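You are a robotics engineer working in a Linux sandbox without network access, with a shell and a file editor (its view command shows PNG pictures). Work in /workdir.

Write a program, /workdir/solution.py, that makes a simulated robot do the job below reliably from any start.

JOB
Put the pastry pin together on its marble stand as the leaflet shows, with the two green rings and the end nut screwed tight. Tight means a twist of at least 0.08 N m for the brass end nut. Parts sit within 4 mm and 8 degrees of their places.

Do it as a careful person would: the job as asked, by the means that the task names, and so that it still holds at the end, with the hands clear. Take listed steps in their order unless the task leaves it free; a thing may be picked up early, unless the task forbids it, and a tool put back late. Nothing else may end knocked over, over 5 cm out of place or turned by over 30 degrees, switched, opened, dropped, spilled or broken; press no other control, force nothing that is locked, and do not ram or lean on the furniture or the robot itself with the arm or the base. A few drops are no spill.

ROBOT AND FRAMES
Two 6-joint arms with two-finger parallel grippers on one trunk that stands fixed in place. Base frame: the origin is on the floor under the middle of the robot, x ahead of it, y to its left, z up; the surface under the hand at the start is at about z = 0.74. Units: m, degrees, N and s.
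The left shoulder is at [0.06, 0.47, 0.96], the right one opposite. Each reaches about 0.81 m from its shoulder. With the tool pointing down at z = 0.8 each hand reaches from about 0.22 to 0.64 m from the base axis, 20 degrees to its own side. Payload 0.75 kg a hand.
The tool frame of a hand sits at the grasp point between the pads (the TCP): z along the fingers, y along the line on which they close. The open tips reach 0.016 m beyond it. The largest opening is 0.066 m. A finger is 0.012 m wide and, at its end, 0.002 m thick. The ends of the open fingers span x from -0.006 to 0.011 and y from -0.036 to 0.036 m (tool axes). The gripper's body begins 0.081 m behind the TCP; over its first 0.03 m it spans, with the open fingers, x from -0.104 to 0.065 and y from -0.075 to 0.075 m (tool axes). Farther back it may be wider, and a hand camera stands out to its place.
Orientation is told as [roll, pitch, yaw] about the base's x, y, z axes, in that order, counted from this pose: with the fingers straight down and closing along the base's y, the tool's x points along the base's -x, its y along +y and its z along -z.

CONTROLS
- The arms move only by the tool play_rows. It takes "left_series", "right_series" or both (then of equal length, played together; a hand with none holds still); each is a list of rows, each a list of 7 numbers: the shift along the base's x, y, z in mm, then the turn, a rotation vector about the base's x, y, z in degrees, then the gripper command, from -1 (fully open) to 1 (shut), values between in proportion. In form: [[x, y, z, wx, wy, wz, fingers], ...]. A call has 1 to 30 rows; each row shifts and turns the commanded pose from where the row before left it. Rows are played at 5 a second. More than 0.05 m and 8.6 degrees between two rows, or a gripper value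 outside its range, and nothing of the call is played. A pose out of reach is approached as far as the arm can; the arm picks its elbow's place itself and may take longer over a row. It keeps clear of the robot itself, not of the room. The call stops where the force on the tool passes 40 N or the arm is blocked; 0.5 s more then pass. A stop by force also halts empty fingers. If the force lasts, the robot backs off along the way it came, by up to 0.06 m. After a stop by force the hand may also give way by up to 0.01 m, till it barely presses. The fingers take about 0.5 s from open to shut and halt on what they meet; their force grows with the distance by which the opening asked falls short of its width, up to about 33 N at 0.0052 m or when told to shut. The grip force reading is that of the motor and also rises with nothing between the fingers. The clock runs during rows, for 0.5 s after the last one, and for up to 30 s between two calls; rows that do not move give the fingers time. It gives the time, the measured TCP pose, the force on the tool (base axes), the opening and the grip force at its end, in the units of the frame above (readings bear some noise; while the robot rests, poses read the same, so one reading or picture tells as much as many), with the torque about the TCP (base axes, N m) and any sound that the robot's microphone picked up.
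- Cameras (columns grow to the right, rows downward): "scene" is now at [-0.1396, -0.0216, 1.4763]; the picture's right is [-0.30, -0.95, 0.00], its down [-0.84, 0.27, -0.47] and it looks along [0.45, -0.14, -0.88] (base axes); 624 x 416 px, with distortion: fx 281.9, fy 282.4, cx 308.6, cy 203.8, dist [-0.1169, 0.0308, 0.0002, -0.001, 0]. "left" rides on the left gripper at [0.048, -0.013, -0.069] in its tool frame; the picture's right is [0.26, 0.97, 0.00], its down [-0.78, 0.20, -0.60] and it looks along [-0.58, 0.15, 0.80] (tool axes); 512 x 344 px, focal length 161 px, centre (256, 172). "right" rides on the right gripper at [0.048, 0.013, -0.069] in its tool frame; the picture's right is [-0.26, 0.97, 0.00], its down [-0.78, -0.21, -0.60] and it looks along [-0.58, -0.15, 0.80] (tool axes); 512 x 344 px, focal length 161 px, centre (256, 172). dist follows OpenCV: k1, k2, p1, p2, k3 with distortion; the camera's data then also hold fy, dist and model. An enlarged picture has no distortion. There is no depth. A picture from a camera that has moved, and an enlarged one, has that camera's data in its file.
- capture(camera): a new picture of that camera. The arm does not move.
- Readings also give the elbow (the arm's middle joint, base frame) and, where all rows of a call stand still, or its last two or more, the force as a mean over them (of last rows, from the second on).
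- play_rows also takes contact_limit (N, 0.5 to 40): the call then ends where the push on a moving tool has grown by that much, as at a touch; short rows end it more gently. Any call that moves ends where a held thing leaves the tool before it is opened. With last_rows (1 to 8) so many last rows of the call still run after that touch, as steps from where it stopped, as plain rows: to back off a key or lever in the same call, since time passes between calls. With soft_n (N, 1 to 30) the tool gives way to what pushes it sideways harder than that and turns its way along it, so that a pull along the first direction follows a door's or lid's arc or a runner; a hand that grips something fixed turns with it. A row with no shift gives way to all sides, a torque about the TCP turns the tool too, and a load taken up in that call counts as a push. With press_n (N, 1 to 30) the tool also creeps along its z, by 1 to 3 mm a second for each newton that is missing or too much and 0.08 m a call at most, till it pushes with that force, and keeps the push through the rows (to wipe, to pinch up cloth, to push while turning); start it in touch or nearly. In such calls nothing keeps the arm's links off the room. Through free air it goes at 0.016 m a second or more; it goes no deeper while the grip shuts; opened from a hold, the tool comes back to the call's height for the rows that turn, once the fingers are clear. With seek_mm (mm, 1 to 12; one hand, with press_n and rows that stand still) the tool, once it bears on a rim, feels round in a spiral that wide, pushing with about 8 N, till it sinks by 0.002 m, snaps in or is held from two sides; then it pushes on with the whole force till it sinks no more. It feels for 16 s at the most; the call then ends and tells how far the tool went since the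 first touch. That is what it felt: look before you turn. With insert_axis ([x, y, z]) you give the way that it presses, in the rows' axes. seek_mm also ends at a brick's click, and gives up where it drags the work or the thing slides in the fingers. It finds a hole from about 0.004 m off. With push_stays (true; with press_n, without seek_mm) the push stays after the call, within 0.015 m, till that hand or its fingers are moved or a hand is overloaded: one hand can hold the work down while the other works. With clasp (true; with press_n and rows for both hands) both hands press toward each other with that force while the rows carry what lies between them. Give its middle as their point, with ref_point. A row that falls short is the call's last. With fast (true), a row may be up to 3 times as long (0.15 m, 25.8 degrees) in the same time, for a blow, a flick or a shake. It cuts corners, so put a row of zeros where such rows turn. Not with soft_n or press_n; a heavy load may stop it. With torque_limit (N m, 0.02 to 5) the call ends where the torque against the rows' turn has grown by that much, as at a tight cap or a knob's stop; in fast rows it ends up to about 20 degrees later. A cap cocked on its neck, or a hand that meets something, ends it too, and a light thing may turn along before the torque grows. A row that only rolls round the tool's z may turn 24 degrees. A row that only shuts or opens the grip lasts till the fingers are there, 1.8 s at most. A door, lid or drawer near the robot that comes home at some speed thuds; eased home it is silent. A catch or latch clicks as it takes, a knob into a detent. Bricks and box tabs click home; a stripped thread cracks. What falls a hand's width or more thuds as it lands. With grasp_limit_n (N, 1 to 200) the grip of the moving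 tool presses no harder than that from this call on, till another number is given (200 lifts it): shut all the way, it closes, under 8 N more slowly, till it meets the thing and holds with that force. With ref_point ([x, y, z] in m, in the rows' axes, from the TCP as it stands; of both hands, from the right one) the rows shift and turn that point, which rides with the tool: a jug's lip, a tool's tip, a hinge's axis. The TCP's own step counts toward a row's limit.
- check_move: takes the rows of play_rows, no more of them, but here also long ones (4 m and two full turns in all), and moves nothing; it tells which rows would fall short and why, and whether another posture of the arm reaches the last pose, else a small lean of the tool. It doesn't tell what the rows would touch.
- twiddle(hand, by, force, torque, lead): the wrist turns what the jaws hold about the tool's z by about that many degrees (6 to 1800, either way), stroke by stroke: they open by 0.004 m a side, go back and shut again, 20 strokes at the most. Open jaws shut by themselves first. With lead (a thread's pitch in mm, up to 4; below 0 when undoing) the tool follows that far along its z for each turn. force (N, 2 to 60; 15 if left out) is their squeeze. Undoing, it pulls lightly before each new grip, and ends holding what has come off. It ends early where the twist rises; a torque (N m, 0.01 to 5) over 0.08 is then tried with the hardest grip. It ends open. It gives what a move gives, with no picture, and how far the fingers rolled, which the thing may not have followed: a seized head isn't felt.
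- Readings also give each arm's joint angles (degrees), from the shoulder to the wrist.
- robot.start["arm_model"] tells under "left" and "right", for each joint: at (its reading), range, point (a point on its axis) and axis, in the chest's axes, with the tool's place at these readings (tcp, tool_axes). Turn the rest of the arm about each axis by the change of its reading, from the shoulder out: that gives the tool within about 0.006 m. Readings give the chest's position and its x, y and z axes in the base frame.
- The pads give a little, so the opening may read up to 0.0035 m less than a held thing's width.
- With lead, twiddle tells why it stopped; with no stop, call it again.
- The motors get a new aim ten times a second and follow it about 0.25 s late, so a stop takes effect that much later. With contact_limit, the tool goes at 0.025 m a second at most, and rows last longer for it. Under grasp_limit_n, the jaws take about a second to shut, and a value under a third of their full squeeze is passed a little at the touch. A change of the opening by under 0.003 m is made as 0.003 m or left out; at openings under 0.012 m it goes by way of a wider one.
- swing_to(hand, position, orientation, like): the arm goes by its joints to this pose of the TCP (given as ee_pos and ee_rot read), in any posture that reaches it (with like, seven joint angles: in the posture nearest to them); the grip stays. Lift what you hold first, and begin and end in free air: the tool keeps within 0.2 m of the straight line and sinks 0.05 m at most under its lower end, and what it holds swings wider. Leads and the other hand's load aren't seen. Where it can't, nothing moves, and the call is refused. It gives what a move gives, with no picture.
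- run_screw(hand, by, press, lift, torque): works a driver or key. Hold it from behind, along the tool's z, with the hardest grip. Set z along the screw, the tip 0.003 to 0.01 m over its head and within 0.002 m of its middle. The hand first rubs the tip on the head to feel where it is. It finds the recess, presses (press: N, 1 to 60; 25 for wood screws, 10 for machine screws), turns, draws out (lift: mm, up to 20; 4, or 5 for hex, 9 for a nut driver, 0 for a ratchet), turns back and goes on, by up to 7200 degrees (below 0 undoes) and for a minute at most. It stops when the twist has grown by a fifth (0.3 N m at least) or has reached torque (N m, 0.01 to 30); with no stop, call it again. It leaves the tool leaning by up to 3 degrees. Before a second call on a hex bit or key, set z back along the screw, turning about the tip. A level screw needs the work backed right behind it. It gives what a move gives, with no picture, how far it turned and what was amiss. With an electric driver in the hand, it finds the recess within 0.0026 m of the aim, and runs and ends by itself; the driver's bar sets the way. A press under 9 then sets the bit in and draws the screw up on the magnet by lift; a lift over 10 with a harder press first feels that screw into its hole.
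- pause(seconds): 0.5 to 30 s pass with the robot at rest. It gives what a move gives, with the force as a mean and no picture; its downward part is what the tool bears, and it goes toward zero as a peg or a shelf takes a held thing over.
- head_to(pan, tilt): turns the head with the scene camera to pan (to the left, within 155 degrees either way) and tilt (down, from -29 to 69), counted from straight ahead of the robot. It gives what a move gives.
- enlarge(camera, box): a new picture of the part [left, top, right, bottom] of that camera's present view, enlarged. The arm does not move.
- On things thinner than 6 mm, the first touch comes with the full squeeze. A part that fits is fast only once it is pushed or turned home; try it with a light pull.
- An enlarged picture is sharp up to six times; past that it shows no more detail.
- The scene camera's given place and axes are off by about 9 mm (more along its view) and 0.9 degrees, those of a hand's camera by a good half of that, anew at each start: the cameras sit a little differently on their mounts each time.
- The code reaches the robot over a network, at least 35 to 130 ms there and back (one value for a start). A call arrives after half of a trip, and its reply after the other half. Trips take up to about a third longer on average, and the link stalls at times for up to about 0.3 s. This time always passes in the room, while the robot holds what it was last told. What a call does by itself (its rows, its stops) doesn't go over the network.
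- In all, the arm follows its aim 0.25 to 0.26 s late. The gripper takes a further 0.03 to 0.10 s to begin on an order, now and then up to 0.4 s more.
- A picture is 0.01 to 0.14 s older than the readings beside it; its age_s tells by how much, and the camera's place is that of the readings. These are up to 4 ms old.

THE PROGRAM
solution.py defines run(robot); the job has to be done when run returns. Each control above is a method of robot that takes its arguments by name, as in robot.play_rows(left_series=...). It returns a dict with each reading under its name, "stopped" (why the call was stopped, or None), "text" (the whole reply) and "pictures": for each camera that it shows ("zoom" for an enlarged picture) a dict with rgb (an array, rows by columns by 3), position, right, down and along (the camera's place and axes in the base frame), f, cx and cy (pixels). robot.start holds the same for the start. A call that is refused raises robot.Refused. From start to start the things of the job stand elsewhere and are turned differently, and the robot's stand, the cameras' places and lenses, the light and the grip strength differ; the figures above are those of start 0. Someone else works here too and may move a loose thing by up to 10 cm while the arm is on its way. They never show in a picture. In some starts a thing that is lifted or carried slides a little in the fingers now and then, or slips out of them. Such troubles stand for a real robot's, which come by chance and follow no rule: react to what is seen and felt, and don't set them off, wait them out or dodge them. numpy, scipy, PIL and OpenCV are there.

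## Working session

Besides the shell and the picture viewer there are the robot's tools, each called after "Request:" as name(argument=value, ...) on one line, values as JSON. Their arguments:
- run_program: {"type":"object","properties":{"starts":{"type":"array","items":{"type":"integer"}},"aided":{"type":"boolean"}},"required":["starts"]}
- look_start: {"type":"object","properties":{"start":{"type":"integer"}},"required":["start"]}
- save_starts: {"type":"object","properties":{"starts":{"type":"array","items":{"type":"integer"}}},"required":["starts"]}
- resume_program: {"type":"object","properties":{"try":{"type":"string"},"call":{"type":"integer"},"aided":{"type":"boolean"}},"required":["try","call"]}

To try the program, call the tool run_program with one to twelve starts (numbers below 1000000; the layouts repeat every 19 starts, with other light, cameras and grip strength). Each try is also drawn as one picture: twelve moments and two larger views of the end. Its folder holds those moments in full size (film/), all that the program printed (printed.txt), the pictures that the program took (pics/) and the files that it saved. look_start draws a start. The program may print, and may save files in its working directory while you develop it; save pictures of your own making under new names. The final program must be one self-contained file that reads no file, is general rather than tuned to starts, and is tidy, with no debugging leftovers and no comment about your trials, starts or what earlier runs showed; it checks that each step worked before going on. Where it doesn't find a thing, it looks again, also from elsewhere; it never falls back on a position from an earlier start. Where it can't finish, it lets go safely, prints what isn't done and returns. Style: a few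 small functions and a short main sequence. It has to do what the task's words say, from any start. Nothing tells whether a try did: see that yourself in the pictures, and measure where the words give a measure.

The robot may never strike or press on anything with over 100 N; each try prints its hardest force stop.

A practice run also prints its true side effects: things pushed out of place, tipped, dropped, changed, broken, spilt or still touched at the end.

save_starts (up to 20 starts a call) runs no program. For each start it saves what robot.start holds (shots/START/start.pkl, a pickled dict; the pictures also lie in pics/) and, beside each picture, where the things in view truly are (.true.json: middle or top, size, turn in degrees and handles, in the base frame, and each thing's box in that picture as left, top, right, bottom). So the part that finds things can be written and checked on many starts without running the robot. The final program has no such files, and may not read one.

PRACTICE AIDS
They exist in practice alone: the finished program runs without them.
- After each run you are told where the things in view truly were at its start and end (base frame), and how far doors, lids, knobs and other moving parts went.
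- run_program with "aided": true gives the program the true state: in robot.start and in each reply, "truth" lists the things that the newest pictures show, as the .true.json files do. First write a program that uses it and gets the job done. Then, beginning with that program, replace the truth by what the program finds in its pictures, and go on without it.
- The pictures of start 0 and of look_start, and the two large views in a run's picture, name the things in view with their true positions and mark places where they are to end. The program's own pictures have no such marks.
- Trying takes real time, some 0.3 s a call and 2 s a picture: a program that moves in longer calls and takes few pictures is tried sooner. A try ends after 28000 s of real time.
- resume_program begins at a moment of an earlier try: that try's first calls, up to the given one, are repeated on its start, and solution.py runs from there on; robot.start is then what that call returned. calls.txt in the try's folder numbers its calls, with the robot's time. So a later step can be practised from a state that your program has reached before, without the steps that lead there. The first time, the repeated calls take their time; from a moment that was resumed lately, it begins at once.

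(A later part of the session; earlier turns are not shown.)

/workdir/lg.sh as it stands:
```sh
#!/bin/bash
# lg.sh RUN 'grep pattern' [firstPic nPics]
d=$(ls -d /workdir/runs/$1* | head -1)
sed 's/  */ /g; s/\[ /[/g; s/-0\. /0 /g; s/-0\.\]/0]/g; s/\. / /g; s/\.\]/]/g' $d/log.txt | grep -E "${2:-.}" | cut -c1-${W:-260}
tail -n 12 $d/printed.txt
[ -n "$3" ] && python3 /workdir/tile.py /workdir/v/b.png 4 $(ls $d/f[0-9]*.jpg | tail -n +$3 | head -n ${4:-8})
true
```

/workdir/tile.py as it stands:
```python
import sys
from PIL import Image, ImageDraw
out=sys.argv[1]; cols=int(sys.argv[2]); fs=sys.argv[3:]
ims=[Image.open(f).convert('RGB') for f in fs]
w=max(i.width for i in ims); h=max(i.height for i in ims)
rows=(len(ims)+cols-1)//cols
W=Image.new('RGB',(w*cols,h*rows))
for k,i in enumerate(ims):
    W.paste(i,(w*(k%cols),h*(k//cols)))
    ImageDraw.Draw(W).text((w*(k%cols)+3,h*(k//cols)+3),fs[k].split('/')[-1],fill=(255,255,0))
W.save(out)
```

```bash
cd /workdir; sed 's/  */ /g' runs/036_start26/log.txt | awk -F'[][]' '($2>=150 && $2<=192)' | grep -v "f0.. scene.* stand" | cut -c1-170; echo; ./lg.sh 036_start26 'SEATED|TRUE|DRAG|ADV|twist|STOP|fingers left' | sed 's/TRUE [^|]*|/T/' | awk -F'[][]' '$2>=423' | cut -c1-190 | sed 's/\[[0-9]*\] twist [0-9]*/tw/' | tr '\n' ';' | sed 's/;\[/\n[/g' | head -24;  grep -E "^(60[7-9]|61[0-5]) " -A1 runs/036_start26/raw.txt | grep -o "left_ee_pos[^|]*\|left_gripper_width[^|]*\|left_grasp_force[^|]*" | paste - - -
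```

```text
[153] COURSE right pin cost 1.3 spin 250 pen 0
[155] f031 right 0.89 right[ 0.3 0.6 0.9 0.3 -0. -0.1] stand[-0.6 -0.8 0. -0. -0. 0.2] barrel[-0.1 0.1 -0.3 0.1 -0. -0. ]
[156] settle right [-1.1 0.6 0.7]0.4
[157] settle right [0.7 0.3 0.5]0.1
[159] f032 scene 0.76 barrel[ 0. -0.1 0.3 -0. -0.1 -0. ]
[159] f032 scene 0.22 n ring[-1.2 -0.2 1.8 -0. -0.1 -0. ]
[159] COURSE left pin cost 4.0 spin 270 pen 0
[161] f033 left 0.65 n ring[-2.8 1. -0.9 -0. -1. -0. ]
[161] f033 left 0.78 left[ 0.6 -0.3 1.2 -0.2 -0.3 0.2] stand[-0.3 0.3 0. -0. 0. -0.2] barrel[-0.1 0.1 0.2 0. -0. 0. ]
[166] settle left [ 1.5 -0.8 1.1]0.2 [-2.4 -2.5 0.7]0.4 [-0.4 1.3 -1.7]0.5 [-1.8 -2. 1. ]0.2 [-0.2 -0. -0.7]0.1
[167] f034 left 0.62 n ring[-0.3 0.1 0. 0. 1.1 0. ]
[167] f034 left 0.79 left[ 0. -0.1 0.1 -0. -0. 0. ] stand[-0.1 0.1 0. -0. -0. 0. ] barrel[-0. -0. -0.2 0. -0. 0. ]
[168] settle left [-0.2 -0.7 -0. ]0.2
[170] f035 scene 0.75 barrel[ 0.2 -0.1 -2.7 0. 0.1 0. ]
[170] f035 scene 0.44 n ring[-2.3 -0. 4.2 -0.1 0.1 -0. ]
[170] TROUBLE the green ring has not gone onto its seat @ check_seated < check_seated < fit_ring < run < run < <module>
[170] SEATED green ring [-1. -0.7 4.8] 3.5
[181] STOPPED stopped in row 21 (left hand): the held thing left the tool; the commanded pose is now the measured one
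[181] SOUND ['heard: thud']
[181] TROUBLE the left arm was stopped: stopped in row 21 (left hand): the held thing left the tool; the commanded pose is now the measured one @ play < follow < travel <
[190] f036 scene 0.87 axle[ 0.2 -0.4 -0. -0. 0. -0. ]
[190] f036 scene 0.73 handle[ 3.4 4.1 -0. -0. 0. -0. ]
[190] f036 scene 0.87 nd nut[ 0.4 -0.3 0. -0. 0. -0. ]
[190] f036 scene 0.29 n ring[ 5.7 13. -16.2 -0. 0. -0. ]
[190] search scene green ring True [436.74 213.66 751.15] [-0.14 0.05 0.99]
[190] f036 scene 0.88 n ring[ 0.2 -0.5 -0. -0. 0. 0. ]
[191] f037 scene 0.72 barrel[-0.1 0.1 -0.3 0. -0. -0. ]
[191] HEAD | barrel [-0. -0. -1.2]
[192] TRUE [0.449, -0.035, 0.762] 90.0 | barrel [ 0. 0. -1.] t90 | green [ 22. -46. -125.] t0 | green [ 16. -41. 266.] t10 | axle [153. -24. -7.] t90 | loose [126. -15. 2
[192] STEP fit the left ring real 411s

[423] T barrel [0 0 1] t90 | green [1 -1 -85] t90 | green [-1 -1 85] t90 | axle [0 -1 6] t90 | loose [-1 -2 126] t90 | brass [143 -41 366] t0
[444] fingers left 0 -> 26.0 33.4
[452] ADVANCE end nut [-0.7 0 5 ] -3.5 moved [1.1 -6.5 -0.6];tw 0.06;tw 0.08;tw 0.01;tw 0.03;tw 0.03
[474] ADVANCE end nut [-1.7 -0.1 -2.4] 7 moved [-0.9 5.5 -0.2]
[479] DRAG left [-0.9 -12.9 1.8] [0.7 -14.3 0.3];tw 0.06
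[485] DRAG left [-1.8 1.9 1 ] [-1.6 2.9 0.4];tw 0.03;tw 0.05;tw 0.02;tw 0.02;tw 0.07;tw 0.01;tw 0.05;tw 0.05;tw -0.0;tw 0.03;tw 0.0;tw 0.02;tw 0.07;tw 0.0;tw 0.06;tw 0.07;tw 0.05;tw 0.1;tw 0.08;tw 0.11;tw 0.14;tw 0.13;tw 0.09;tw 0.09;tw 0.12;tw 0.12;tw 0.13;tw 0.2;tw 0.12;tw 0.05;tw 0.23
[613] DRAG left [-1.1 1 -1.8] [-0.4 1 -1.5]
[615] STOPPED stopped in row 23 (left hand): the held thing left the tool; the commanded pose is now the measured one
[633] T barrel [0 0 -2] t90 | green [1 -1 -86] t90 | green [0 -1 83] t90 | axle [0 -1 2] t90 | loose [-1 -2 123] t90 | brass [-1 -1 167] t90
[653] fingers left 0 -> 26.0 33.0;tw 0.16;tw -0.03;tw 0.05;tw 0.05;tw 0.11;tw 0.14;tw 0.04;tw 0.12;tw 0.17;tw 0.13;tw 0.14;tw 0.13;tw 0.11;tw 0.14;tw 0.15;tw 0.13;tw 0.09;tw 0.09;tw 0.12;tw 0.16;tw 0.17
[739] SEATED end nut [0 0 0.8] 2.5
[755] T barrel [0 0 -2] t90 | green [-1 -1 -86] t90 | green [0 -1 83] t90 | axle [0 -1 3] t90 | loose [1 -2 124] t90 | brass [1 -1 168] t90;left_ee_pos: [0.4631, 0.1454, 0.8113] 	left_gripper_width: 0.0251 	left_grasp_force: 30.5 
left_ee_pos: [0.4632, 0.1454, 0.8114] 	left_gripper_width: 0.0251 	left_grasp_force: 29.9 
left_ee_pos: [0.4635, 0.1455, 0.8117] 	left_gripper_width: 0.0251 	left_grasp_force: 29.5 
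left_ee_pos: [0.4632, 0.1459, 0.8116] 	left_gripper_width: 0.0248 	left_grasp_force: 29.6 
left_ee_pos: [0.4632, 0.1462, 0.8115] 	left_gripper_width: 0.0251 	left_grasp_force: 29.8 
left_ee_pos: [0.4633, 0.1467, 0.8097] 	left_gripper_width: 0.0251 	left_grasp_force: 29.9 
left_ee_pos: [0.4634, 0.1467, 0.8102] 	left_gripper_width: 0.0251 	left_grasp_force: 30.1 
left_ee_pos: [0.464, 0.1464, 0.8112] 	left_gripper_width: 0.0251 	left_grasp_force: 30.3 
left_ee_pos: [0.4696, 0.1447, 0.8227] 	left_gripper_width: 0.0 	left_grasp_force: 23.7 
```

```bash
cd /workdir && wc -l src/*.py && cat src/a_geom.py src/b_arm.py
```

```text
  197 src/a_geom.py
  196 src/b_arm.py
  158 src/c_vis.py
  336 src/d_bench.py
  105 src/dbg.py
   13 src/dbg_draw.py
  509 src/e_task.py
    1 src/x_0.py
   25 src/x_a.py
   22 src/x_cal.py
   27 src/x_collect.py
   18 src/x_e.py
   18 src/x_fric.py
   11 src/x_p.py
 1636 total
"""Put the pastry pin together on its stand.

Lengths are in mm, angles in degrees, and poses are 4 x 4 matrices in the base frame.
Every part is found by fitting a model of its edges to the pictures.
"""
from contextlib import suppress
from functools import partial

import cv2
import numpy as np
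from numpy.linalg import inv, norm
from scipy.linalg import block_diag
from scipy.spatial import ConvexHull, cKDTree
from scipy.spatial.transform import Rotation

TABLE = 740.0
DECK_FRONT, DECK_TOP = 205, 838


class Trouble(Exception):
    """A step could not be done."""


# ---------------------------------------------------------------- geometry

def unit(v):
    return v / np.maximum(norm(v, axis=-1, keepdims=True), 1e-12)


def pose(position, rotation=np.eye(3)):
    matrix = np.eye(4)
    matrix[:3, :3], matrix[:3, 3] = rotation, position
    return matrix


def shift(x=0, y=0, z=0):
    return pose([x, y, z])


def twist(six):
    return pose(six[:3], cv2.Rodrigues(np.radians(np.array(six[3:], float)))[0])


def turn(x=0, y=0, z=0):
    return twist([0, 0, 0, x, y, z])


def gap(start, end):
    """The shift and the rotation vector that take one pose to another."""
    spin = Rotation.from_matrix(end[:3, :3] @ start[:3, :3].T)
    return np.r_[end[:3, 3] - start[:3, 3], spin.as_rotvec(degrees=True)]


def nudged(start, six):
    return pose(start[:3, 3] + six[:3], twist(six)[:3, :3] @ start[:3, :3])


def carry(matrix, points):
    return points @ matrix[:3, :3].T + matrix[:3, 3]


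def grid(*axes):
    return np.stack(np.meshgrid(*axes), -1).reshape(-1, len(axes)).astype(float)


def pivots(frame, angles):
    """The moves that turn things about the y of this frame."""
    return [frame @ turn(y=angle) @ inv(frame) for angle in angles]


def lying(x, y, height, heading):
    """The pose of a thing whose z is level and whose y points up."""
    return shift(x, y, TABLE + height) @ turn(z=heading + 90) @ turn(x=90)


# ---------------------------------------------------------------- shapes

class Lathe:
    """A body turned about z, given by the (z, radius) corners of its outside and its bore."""

    def __init__(self, outer, bore=()):
        self.outer, self.bore = np.array(outer, float), np.array(bore, float).reshape(-1, 2)
        self.corners = np.vstack([self.circle(z, r, 12)[0] for z, r in self.outer])
        levels = np.arange(self.outer[0, 0], self.outer[-1, 0], 8)
        self.cloud = np.vstack([self.corners] + [self.circle(z, np.interp(z, *self.outer.T), 12)[0] for z in levels])

    @staticmethod
    def circle(z, radius, count):
        angle = np.arange(count) * 2 * np.pi / count
        c, s = np.cos(angle), np.sin(angle)
        return np.c_[c * radius, s * radius, 0 * c + z], np.c_[-s, c, 0 * c]

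    def edges(self, eye):
        """Points on the rims and on the outline as seen from eye, with their directions."""
        found = [self.circle(z, r, int(16 + 1.5 * r)) for z, r in np.vstack([self.outer, self.bore]) if r]
        for (z0, r0), (z1, r1) in zip(self.outer, self.outer[1:]):
            if r0 == r1 and z1 - z0 > 3:
                z = np.linspace(z0, z1, int(6 + (z1 - z0) / 5))[1:-1]
                for sign in (1, -1):
                    angle = np.arctan2(eye[1], eye[0]) + sign * np.arccos(r0 / max(r0, norm(eye[:2])))
                    found.append((grid([r0 * np.cos(angle)], [r0 * np.sin(angle)], z), grid([0], [0], 0 * z + 1)))
        return [np.vstack(column) for column in zip(*found)]

    def hides(self, eye, points):
        """Which points lie behind the body; each ray is sampled where it crosses the bounding cylinder."""
        rays = eye - points + 1e-6
        square = (rays[:, :2] ** 2).sum(1)
        middle = -(points * rays)[:, :2].sum(1) / square
        half = np.sqrt((middle ** 2 + (self.outer[:, 1].max() ** 2 - (points[:, :2] ** 2).sum(1)) / square).clip(0))
        low, high = np.sort((self.outer[[0, -1], 0] - points[:, 2:]) / rays[:, 2:]).T
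        first, last = np.maximum(middle - half, low).clip(0, 1), np.minimum(middle + half, high).clip(0, 1)
        steps = first[:, None] + (last - first)[:, None] * np.linspace(0.1, 1, 30) ** 2
        along = points[:, None] + rays[:, None] * steps[..., None]
        radius, z = norm(along[..., :2], axis=2), along[..., 2]
        inside = (z > self.outer[0, 0] + 0.1) & (z < self.outer[-1, 0] - 0.1)
        inside &= radius < np.interp(z, *self.outer.T) - 0.1
        if len(self.bore):
            inside &= radius > np.interp(z, *self.bore.T) + 0.1
        return inside.any(1)


class Solid:
    """A body made of convex pieces, with the straight edges by which it is known."""

    def __init__(self, pieces, lines=(), cloud=None):
        self.pieces = [np.array(piece, float) for piece in pieces]
        self.corners = np.vstack(self.pieces)
        self.planes = [np.unique(ConvexHull(piece).equations.round(6), axis=0) for piece in self.pieces]
        self.points = self.directions = np.zeros((0, 3))
        for a, b in np.array(lines, float):
            steps = np.linspace(0, 1, int(min(6 + norm(b - a) / 4, 40)))[1:-1, None]
            self.points = np.vstack([self.points, a + steps * (b - a)])
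            self.directions = np.vstack([self.directions, 0 * steps + unit(b - a)])
        self.cloud = self.points if cloud is None else cloud

    def edges(self, eye):
        return self.points, self.directions

    def hides(self, eye, points):
        hidden = np.zeros(len(points), bool)
        for planes in self.planes:
            height = points @ planes[:, :3].T + planes[:, 3] + 0.1
            rate = (eye - points) @ planes[:, :3].T + 1e-9
            enter = np.where(rate < 0, -height / rate, 0).max(1)
            leave = np.where(rate > 0, -height / rate, 1).min(1)
            hidden |= np.maximum(enter, 0) < np.minimum(leave, 1)
        return hidden

    def distances(self, points):
        """How near the points come to each piece."""
        return np.array([(points @ p[:, :3].T + p[:, 3]).max(1).min(initial=99) for p in self.planes])


def stand_shape():
    pieces, lines = [grid([-36, 36], [0, 12.7], [-65, 65])], []
    rim = [(36, 65), (36, -65), (-36, -65), (-36, 65), (36, 65)]
    lines += [((a, y, b), (c, y, d)) for y in (2.9, 12.7) for (a, b), (c, d) in zip(rim, rim[1:])]
    vee = [(-32, 12.7), (-32, 43.2), (-27.2, 43.2), (0, 16), (27.2, 43.2), (32, 43.2), (32, 12.7)]
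    for ends in ((36, 60), (-36, -60)):
        pieces += [[(x, y, z) for x, y in half + [(0, 12.7)] for z in ends] for half in (vee[:4], vee[3:])]
        lines += [((*a, z), (*b, z)) for z in ends for a, b in zip(vee, vee[1:])]
        lines += [((*a, ends[0]), (*a, ends[1])) for a in vee[1:-1]]
    return Solid(pieces, lines)


def finger_shape(opening):
    marks = np.array([[9.0, 0.12, 15.84], [-0.8, 0, 15.41], [3.0, 1.58, -2.51], [-21.6, 4.96, -50],
                      [20.2, 3.62, -38], [13.1, 3.46, -45], [-12.6, 5.12, -52], [8.7, 0.79, 17],
                      [20.6, 21.87, -38]])
    body = np.vstack([grid([-0.8, 9], [0.3, 2], [15.5]), grid([-21, 24], [5.3, 24], [-48]),
                      grid([36], [6, 24], [-55]), grid([-20, 30], [7, 25], [-81])])
    pieces, lines = [], []
    for mirror in ([1, 1, 1], [1, -1, 1]):
        pieces.append((body + [0, opening / 2, 0]) * mirror)
        lines += list(((marks + [0, opening / 2, 0]) * mirror)[[[0, 1], [1, 3], [0, 4], [2, 5], [2, 6], [7, 8]]])
    return Solid(pieces, lines)


def leaflet_shape():
    """A card with a printed frame; it leans back by 30 degrees from its lower edge."""
    lean, lines = turn(z=30), []
    for y, z in ((2, 210), (2, -210), (9.5, 202), (9.5, -202)):
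        lines += [((0, y, 0), (0, y, z)), ((0, y, z), (0, 70, z))]
    face = grid([0], np.arange(2, 307, 16), np.arange(-210, 211, 15))
    return Solid([carry(lean, grid([0, -4], [2, 306], [-210, 210]))], carry(lean, np.array(lines)), carry(lean, face))


STAND, LEAFLET = stand_shape(), leaflet_shape()
SPIGOT = [(79, 23.9), (80, 23), (80.01, 15), (88.5, 15), (90, 13.5)]
BARREL = Lathe([(-z, r) for z, r in SPIGOT[::-1]] + SPIGOT, [(-90, 8), (-84, 4.4), (84, 4.4), (90, 8)])
RING = Lathe([(-4.5, 28), (4.5, 28)], [(-4.5, 16.7), (-3.2, 15.4), (3.2, 15.4), (4.5, 16.7)])
KNOB = [(0, 19), (5, 19), (5.01, 12.5), (67.7, 12.5), (70, 11)]
HANDLE = Lathe(KNOB, [(0, 7.3), (5, 4.5), (70, 4.5)])
AXLE = Lathe([(-260, 3), (-259, 4), (-0.01, 4)] + KNOB)
NUT = Lathe([(0, 13.1), (10.2, 13.1), (14.2, 10.9), (18, 0)], [(0, 5.5), (1.2, 4.3), (12, 4.3), (12.1, 0)])
BULK = Solid([grid([-28, 24], [-75, 75], [-110, -81]), grid([40, 66], [-24, 24], [-90, -65]),
              grid([-104, -58], [-23, 23], [-130, -90]), grid([-25, 25], [-30, 30], [-230, -110])])


# ---------------------------------------------------------------- the arms

UPPER_ARM, FOREARM, HAND = np.array([59.55, 0, 300]), 300, 199.7
LOWEST = np.array([-170, -99, 16, -170, 8, -170])
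HIGHEST = np.array([170, 66, 173, 170, 121, 170])
SAG, FRICTION = np.array([[0, -1.0, -0.47, 0, -0.08, 0], [0.27, 0.66, 0.44, 0.1, 0.1, 0.18]])
AIM_NOISE = np.array([0.12, 0.12, 0.17, 0.25, 0.16, 0.28])
LOCAL_ERROR = (0.7, 0.7, 0.7, 0.2, 0.2, 0.2)
CAMERA_MOUNT = {'right': [47.8, 12.65, -69.7, -25.67, -33.38, 100.8],
                'left': [47.8, -12.65, -69.7, -31.14, -23.99, 72.44]}


class Arm:
    """An arm that makes up for the errors of its readings and for the friction in its joints.

    `error` holds what the pictures tell about the readings: six joint offsets, a shift of
    the shoulder, and a small twist of the tool that is good near the last picture only.
    `lead` holds, for each joint, how far its aim must lie ahead: for sag and for friction.
    """

    def __init__(self, robot, name, pair):
        self.robot, self.name, self.pair, self.side = robot, name, pair, 1 if name == 'left' else -1
        pair.append(self)
        chest = pose(np.array(robot.start['chest position']) * 1000, np.array(robot.start['chest axes']).T)
        self.shoulder = chest @ pose(np.array(robot.start['arm_model'][name]['point'][1]) * 1000)
        self.signs = np.array([-self.side, 1, 1, -self.side, 1, -self.side])
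        self.home = np.array([0, -20, 118, 0, 80, 0.0])
        self.error, self.doubt = np.zeros(15), spread(*[2] * 6, 15, 15, 8, *LOCAL_ERROR)
        self.lead = np.c_[SAG, FRICTION]
        self.lead_doubt = np.array([np.diag([0.25, w / 5]) ** 2 for w in FRICTION])
        self.command, self.load, self.grip, self.way_back = -1, None, None, None
        self.calibrated = self.aim_known = False
        self.read(robot.start)
        self.sent, self.seen_from = self.forward(self.joints), self.joints
        self.camera = Thing(name, place=twist(CAMERA_MOUNT[name]), on=self)

    def forward(self, q):
        upper = turn(z=q[0]) @ turn(y=q[1])
        wrist = upper @ pose(UPPER_ARM) @ turn(y=q[2]) @ shift(z=FOREARM)
        return self.shoulder @ wrist @ turn(z=q[3]) @ turn(y=q[4]) @ turn(z=q[5]) @ shift(z=HAND)

    def tool_at(self, q):
        return pose(self.error[6:9]) @ self.forward(q + self.error[:6]) @ twist(self.error[9:])

    @property
    def pose(self):
        return self.tool_at(self.joints)

    def solve(self, target):
        """The joint readings at which the tool truly has this pose; None if out of reach."""
        wrist = inv(self.shoulder) @ pose(-self.error[6:9]) @ target @ inv(twist(self.error[9:])) @ shift(z=-HAND)
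        (x, y, z), upper = wrist[:3, 3], norm(UPPER_ARM)
        cosine = (x * x + y * y + z * z - upper ** 2 - FOREARM ** 2) / (2 * upper * FOREARM)
        if abs(cosine) >= 1:
            return None
        bend, kink = np.arccos(cosine), np.arctan2(UPPER_ARM[0], UPPER_ARM[2])
        lean = np.arctan2(np.hypot(x, y), z) - np.arctan2(FOREARM * np.sin(bend), upper + FOREARM * cosine)
        q = np.degrees([np.arctan2(y, x), lean - kink, bend + kink])
        m = turn(y=-q[1] - q[2]) @ turn(z=-q[0]) @ wrist
        rest = np.arctan2([m[1, 2], np.hypot(m[0, 2], m[1, 2]), m[2, 1]], [m[0, 2], m[2, 2], -m[2, 0]])
        q = np.r_[q, np.degrees(rest)] - self.error[:6]
        return q if (q > LOWEST).all() and (q < HIGHEST).all() else None

    def read(self, reply):
        """Take in a reply; the tool's position is read more finely than the joints and refines them."""
        q = np.delete(reply[self.name + '_joint angles'], 2) * self.signs
        tool = self.forward(q)
        slope = np.array([self.forward(q + d)[:3, 3] - tool[:3, 3] for d in np.eye(6) * 0.01]).T * 100
        miss = np.array(reply[self.name + '_ee_pos']) * 1000 - tool[:3, 3]
        self.joints = q + slope.T @ np.linalg.solve(slope @ slope.T + np.eye(3), miss)
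        self.opening = reply[self.name + '_gripper_width'] * 1000
        self.reply = reply

    def order(self, control, **arguments):
        """Work one of the robot's controls; its reply tells about both arms."""
        reply = getattr(self.robot, control)(**arguments)
        for arm in self.pair:
            arm.read(reply)
        return reply

    def play(self, aims, **options):
        """Send the joints through these aims."""
        for first in range(0, len(aims), 30):
            rows, sent = [], self.sent
            for aim in aims[first:first + 30]:
                step = gap(sent, self.forward(aim))
                step = np.r_[step[:3].round(1), step[3:].round(2)]
                sent = nudged(sent, step)
                rows.append([*map(float, step), self.command])
            reply = self.order('play_rows', **{self.name + '_series': rows}, **options)
            self.sent = sent
            if reply['stopped'] or 'out of reach' in reply['text']:
                self.sent, self.aim_known = self.forward(self.joints), False
                raise Trouble(f'the {self.name} arm was stopped: {reply["stopped"] or "out of reach"}')

    def follow(self, path, learn=True):
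        """Move along a path of joint readings, each joint's aim leading it by its friction."""
        sag, friction = self.lead.T
        ways, way = [], np.zeros(6)
        for step in np.diff([self.joints, *path], axis=0):
            way = np.where(abs(step) > 0.02, np.sign(step), way)
            ways.append(way)
        aims = [q + sag + friction * w for q, w in zip([self.joints, *path], [ways[0], *ways])]
        moved = norm(path[-1] - self.joints)
        self.play([*aims[len(path) == 1:], aims[-1], aims[-1]])
        if learn and self.aim_known:
            self.learn_lead(aims[-1] - self.joints, way, moved)

    def learn_lead(self, needed, way, moved):
        for j, doubt in enumerate(self.lead_doubt):
            doubt += np.diag([min(0.02 + 0.006 * moved, 0.3), min(0.005 + 0.001 * moved, 0.03)]) ** 2
            if way[j]:
                row = np.array([1, way[j]])
                gain = doubt @ row / (row @ doubt @ row + AIM_NOISE[j] ** 2)
                self.lead[j] += gain * (needed[j] - row @ self.lead[j])
                doubt -= np.outer(gain, row @ doubt)
        self.lead[:, 1] = self.lead[:, 1].clip(0.3 * FRICTION, 2.5 * FRICTION)

    def relax(self):
        """Aim at the middle of the joints' friction, so that the arm does not creep while it waits."""
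        self.play([self.joints + self.lead[:, 0]])

    def line(self, target, stride=10, learn=True):
        """Move the tool straight to the target, about stride mm in a row."""
        start = self.pose
        whole = gap(start, target)
        count = max(1, int(norm(whole[:3]) / stride), int(norm(whole[3:]) / 3))
        path = [self.solve(nudged(start, whole * (k + 1) / count)) for k in range(count)]
        if any(q is None for q in path) or abs(np.diff([self.joints, *path], axis=0)).max() > 45:
            raise Trouble(f'the {self.name} arm cannot reach along its way')
        self.follow(path, learn)

    def settle(self, target, within=1.0, stride=10, learn=True):
        """Go to the target and correct until the tool is there, or rests on something."""
        stuck = 0
        for _ in range(8):
            before = self.pose
            self.line(target, stride, learn and not stuck)
            miss = gap(self.pose, target)
            stuck += norm(gap(before, self.pose)[:3]) < 0.45
            if stuck > 1 or norm(miss[:3]) < within and norm(miss[3:]) < within * 0.6:
                return

    def drag(self, way, stride=2):
        """Shift the tool against friction: what it falls short by is added to the aim."""
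        start, extra = self.pose, 1.5
        for _ in range(4):
            self.line(pose(way + unit(way) * extra) @ start, stride, learn=False)
            short = (way - gap(start, self.pose)[:3]) @ unit(way)
            extra += min(short, 3)
            if short < 0.8:
                break
        self.relax()

    def sweep(self, stops):
        """The path that leads joint by joint through these postures."""
        path = [self.joints]
        for stop in stops:
            way = stop - path[-1]
            pace = max(norm(gap(self.forward(q), self.forward(q + way / 20)) / ([28] * 3 + [6] * 3))
                       for q in np.linspace(path[-1], stop, 8))
            path += list(np.linspace(path[-1], stop, int(pace * 20) + 2)[1:])
        return path[1:]

    def swing_home(self):
        """Swing to the home posture; this also tells the program where the robot's aim lies."""
        tool = self.forward(self.home)
        angles = Rotation.from_matrix((tool @ turn(y=180))[:3, :3]).as_euler('xyz', degrees=True)
        self.order('swing_to', hand=self.name, position=(tool[:3, 3] / 1000).tolist(), orientation=angles.tolist(),
                   like=np.insert(self.home * self.signs, 2, 0).tolist())
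        self.sent, self.aim_known = tool, True

    def set_fingers(self, opening, **options):
        self.command = float(np.clip(1 - opening / 33, -1, 1))
        self.order('play_rows', **{self.name + '_series': [[0] * 6 + [self.command]] * 3}, **options)

    def holds(self):
        return self.command == 1 and -5 < self.opening - self.grip.width < 2.5

    def fingers(self):
        return Thing('fingers', finger_shape(self.opening), on=self)

    def hand(self):
        return [self.fingers(), Thing('hand', BULK, on=self)]

    def view(self, points, screens=(), zoom=2.2):
        """A picture of these points from the hand's camera."""
        kept = np.exp(-norm(self.joints - self.seen_from) / 60)
        fade = np.r_[np.ones(9), np.full(6, kept)]
        self.error, self.seen_from = self.error * fade, self.joints
        self.doubt = self.doubt * np.outer(fade, fade) + (1.02 - kept ** 2) * spread(*[0] * 9, *LOCAL_ERROR)
        lens = self.robot.start['pictures'][self.name]
        picture = enlarged(self.robot, self.name, lens, carry(inv(self.camera.pose), points), zoom)
        return View(self.camera, picture, [self.fingers(), *screens])
```

```bash
cd /workdir && cat src/c_vis.py
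```

```text
# ---------------------------------------------------------------- seeing

class Thing:
    """A shape that stands in the room or rides on another thing or on an arm.

    `doubt` tells in which ways its pose may vary as it rests, `rested` where it was picked up.
    """

    def __init__(self, name, shape=None, place=np.eye(4), on=None):
        self.name, self.shape, self.local, self.on = name, shape, place, on
        self.error, self.doubt, self.rested = np.zeros(6), None, None

    @property
    def pose(self):
        return (self.on.pose @ self.local if self.on else self.local) @ twist(self.error)

    def put(self, place, on=None):
        self.local, self.on, self.error = inv(on.pose) @ place if on else place, on, np.zeros(6)


class View:
    """A picture without distortion, and the camera that took it."""

    def __init__(self, camera, picture, screens=()):
        self.camera, self.screens, self.rgb, self.focal = camera, list(screens), picture['rgb'], picture['f']
        self.centre = np.array([picture['cx'], picture['cy']]) - 0.5
        self.size = np.array(self.rgb.shape[1::-1])
        self.image = cv2.GaussianBlur(np.sqrt(self.rgb.astype(np.float32) + 4) * 16, (0, 0), 0.8)
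        self.maps = None

    def pixels(self, points):
        return points[..., :2] / np.maximum(points[..., 2:], 1) * self.focal + self.centre

    def project(self, points):
        return self.pixels(carry(inv(self.camera.pose), points))

    def sample(self, image, points):
        column, row = (self.project(points) + 0.5).astype(int).clip(0, self.size - 1).T
        return image[row, column]

    def outline(self, thing, others, border=-4):
        """The thing's edge points that nothing hides, in its own frame, and their normals in the picture."""
        eye, place = self.camera.pose[:3, 3], thing.pose
        points, directions = thing.shape.edges(carry(inv(place), eye))
        world = carry(place, points)
        pixels = self.project(world)
        along = unit(self.project(carry(place, points + directions * 0.1)) - pixels)
        seen = (pixels > -border).all(1) & (pixels < self.size + border).all(1)
        for other in {thing, *others, *self.screens}:
            back = inv(other.pose)
            seen[seen] = ~other.shape.hides(carry(back, eye), carry(back, world[seen]))
        return points[seen], along[seen, ::-1] * [-1, 1]

    def match(self, pixels, normals, span):
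        """How far along each normal the nearest clear edge lies, and how clear it is."""
        steps = np.arange(-span - 1, span + 1.5, 0.5)
        colours = 0
        for aside in (-1.5, 0, 1.5):
            spots = (pixels + aside * normals[:, ::-1] * [1, -1])[:, None] + steps[:, None] * normals[:, None]
            colours += cv2.remap(self.image, np.float32(spots), None, cv2.INTER_LINEAR, None, cv2.BORDER_REPLICATE)
        slope = norm(colours[:, 4:] - colours[:, :-4], axis=2) / 6
        before, here, after, steps = slope[:, :-2], slope[:, 1:-1], slope[:, 2:], steps[3:-3]
        merit = (here >= after) * (here > before) * np.sqrt(here) * np.exp(-2 * (steps / span) ** 2)
        best = np.arange(len(pixels)), merit.argmax(1)
        a, b, c = before[best], here[best], after[best]
        return steps[best[1]] + 0.25 * ((a - c) / (a - 2 * b + c - 1e-6)).clip(-1, 1), (merit[best] > 0) * b * b / (b * b + 9)

    def scores(self, things, shifts):
        """How well the picture's edges suit the things at each of many shifts."""
        if self.maps is None:
            across, down = [cv2.Sobel(self.image, cv2.CV_32F, *d, scale=1 / 8) for d in ((1, 0), (0, 1))]
            self.maps = []
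            for c, s in np.float32([(np.cos(a), np.sin(a)) for a in np.arange(12) * np.pi / 12]):
                edge = (norm(across * c + down * s, axis=2) - 1.5 * norm(down * c - across * s, axis=2)).clip(0)
                edge = cv2.GaussianBlur(cv2.dilate(edge / (edge + 4), np.ones((5, 5))), (0, 0), 1.7)
                self.maps.append(np.pad(edge, 1, constant_values=0.2))
        back = inv(self.camera.pose)
        shifts = np.float32(shifts @ back[:3, :3].T).T
        marks = []
        for thing in things:
            points, normals = self.outline(thing, things, border=200)
            marks += zip(carry(back @ thing.pose, points), np.arctan2(normals[:, 1], normals[:, 0]))
        marks, total = marks[::len(marks) // 130 + 1], np.zeros(shifts.shape[1])
        for point, angle in marks:
            moved = shifts + np.float32(point)[:, None]
            spots = moved[:2] * (self.focal / moved[2].clip(1)) + np.float32(self.centre[:, None] + 1.5)
            column, row = spots.astype(int).clip(0, self.size[:, None] + 1)
            total += self.maps[round(angle * 12 / np.pi) % 12][row, column]
        return total / max(len(marks), 1)


def spread(*sigmas):
    return np.diag(np.array(sigmas, float) ** 2)


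def fit(view, things, free, guess=None, spans=(9, 6, 4, 2.5, 2)):
    """Adjust the errors of `free` ({owner: covariance}) until the things' edges lie on the picture's.

    `guess` moves all the things roughly to where they are seen. Returns the share of their
    edges that is found in the picture, and the covariance that is left.
    """
    start = np.concatenate([owner.error for owner in free])
    values, vectors = np.linalg.eigh(block_diag(*free.values()))
    basis = vectors[:, values > 1e-9] * np.sqrt(values[values > 1e-9])
    ends = np.cumsum([len(owner.error) for owner in free])

    def pixels(x, outlines, move=np.eye(4)):
        for owner, error in zip(free, np.split(start + basis @ x, ends)):
            owner.error = error
        return view.project(np.vstack([carry(move @ t.pose, o[0]) for t, o in zip(things, outlines)]))

    x = np.zeros(basis.shape[1])
    for k, span in enumerate(spans if guess is None else (50, *spans)):
        outlines = [view.outline(thing, things) for thing in things]
        now, normals = pixels(x, outlines), np.vstack([o[1] for o in outlines])
        if len(now) < 15:
            return 0, None
        if k == 0 and guess is not None:
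            miss, weight = ((pixels(x, outlines, guess) - now) * normals).sum(1), np.ones(len(now))
        else:
            miss, weight = view.match(now, normals, span)
        slope = np.array([((pixels(x + d, outlines) - now) * normals).sum(1) for d in np.eye(len(x)) * 1e-3]).T * 1e3
        step = 0 * x
        for softness in (2, 4, 4, 4):
            weighted = slope.T * weight / (1 + ((miss - slope @ step) * softness / span) ** 2) / 4
            information = weighted @ slope + np.eye(len(x))
            step = np.linalg.solve(information, weighted @ miss - x)
        x = x + step
        pixels(x, outlines)
    return (weight * (abs(miss) < 1.1)).sum() / max(len(miss), 30), basis @ inv(information) @ basis.T


def enlarged(robot, name, lens, points, most):
    """An enlarged picture of the points (given in the camera's frame); lens is a plain picture."""
    size = np.array(lens['rgb'].shape[1::-1])
    flat = points[:, :2] / points[:, 2:].clip(10)
    flat = flat * (1 + lens.get('dist', [0])[0] * (flat ** 2).sum(1, keepdims=True).clip(0, 1))
    spots = (flat * lens['f'] + [lens['cx'], lens['cy']]).clip(0, size)
    half = size / 2 * np.clip(max(np.ptp(spots, axis=0) / size), 1 / most, 1)
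    middle = ((spots.max(0) + spots.min(0)) / 2).clip(half, size - half)
    box = [int(edge) for edge in np.r_[middle - half, middle + half]]
    return robot.enlarge(camera=name, box=box)['pictures']['zoom']


def joined(pictures):
    """One wide picture out of several enlarged ones of the same view."""
    focal = pictures[0]['f']
    corners = np.vstack([(np.array([(0, 0), p['rgb'].shape[1::-1]]) - [p['cx'], p['cy']]) * focal / p['f'] for p in pictures])
    centre, size = -corners.min(0), np.ptp(corners, axis=0).astype(int)
    rgb = np.zeros((size[1], size[0], 3), np.uint8)
    for border in (cv2.BORDER_REPLICATE, cv2.BORDER_TRANSPARENT):
        for p in pictures:
            scale = focal / p['f']
            warp = np.c_[np.eye(2) * scale, centre - 0.5 - scale * (np.array([p['cx'], p['cy']]) - 0.5)]
            cv2.warpAffine(p['rgb'], warp, tuple(size.tolist()), rgb, borderMode=border)
    return {'rgb': rgb, 'f': focal, 'cx': centre[0], 'cy': centre[1]}
```

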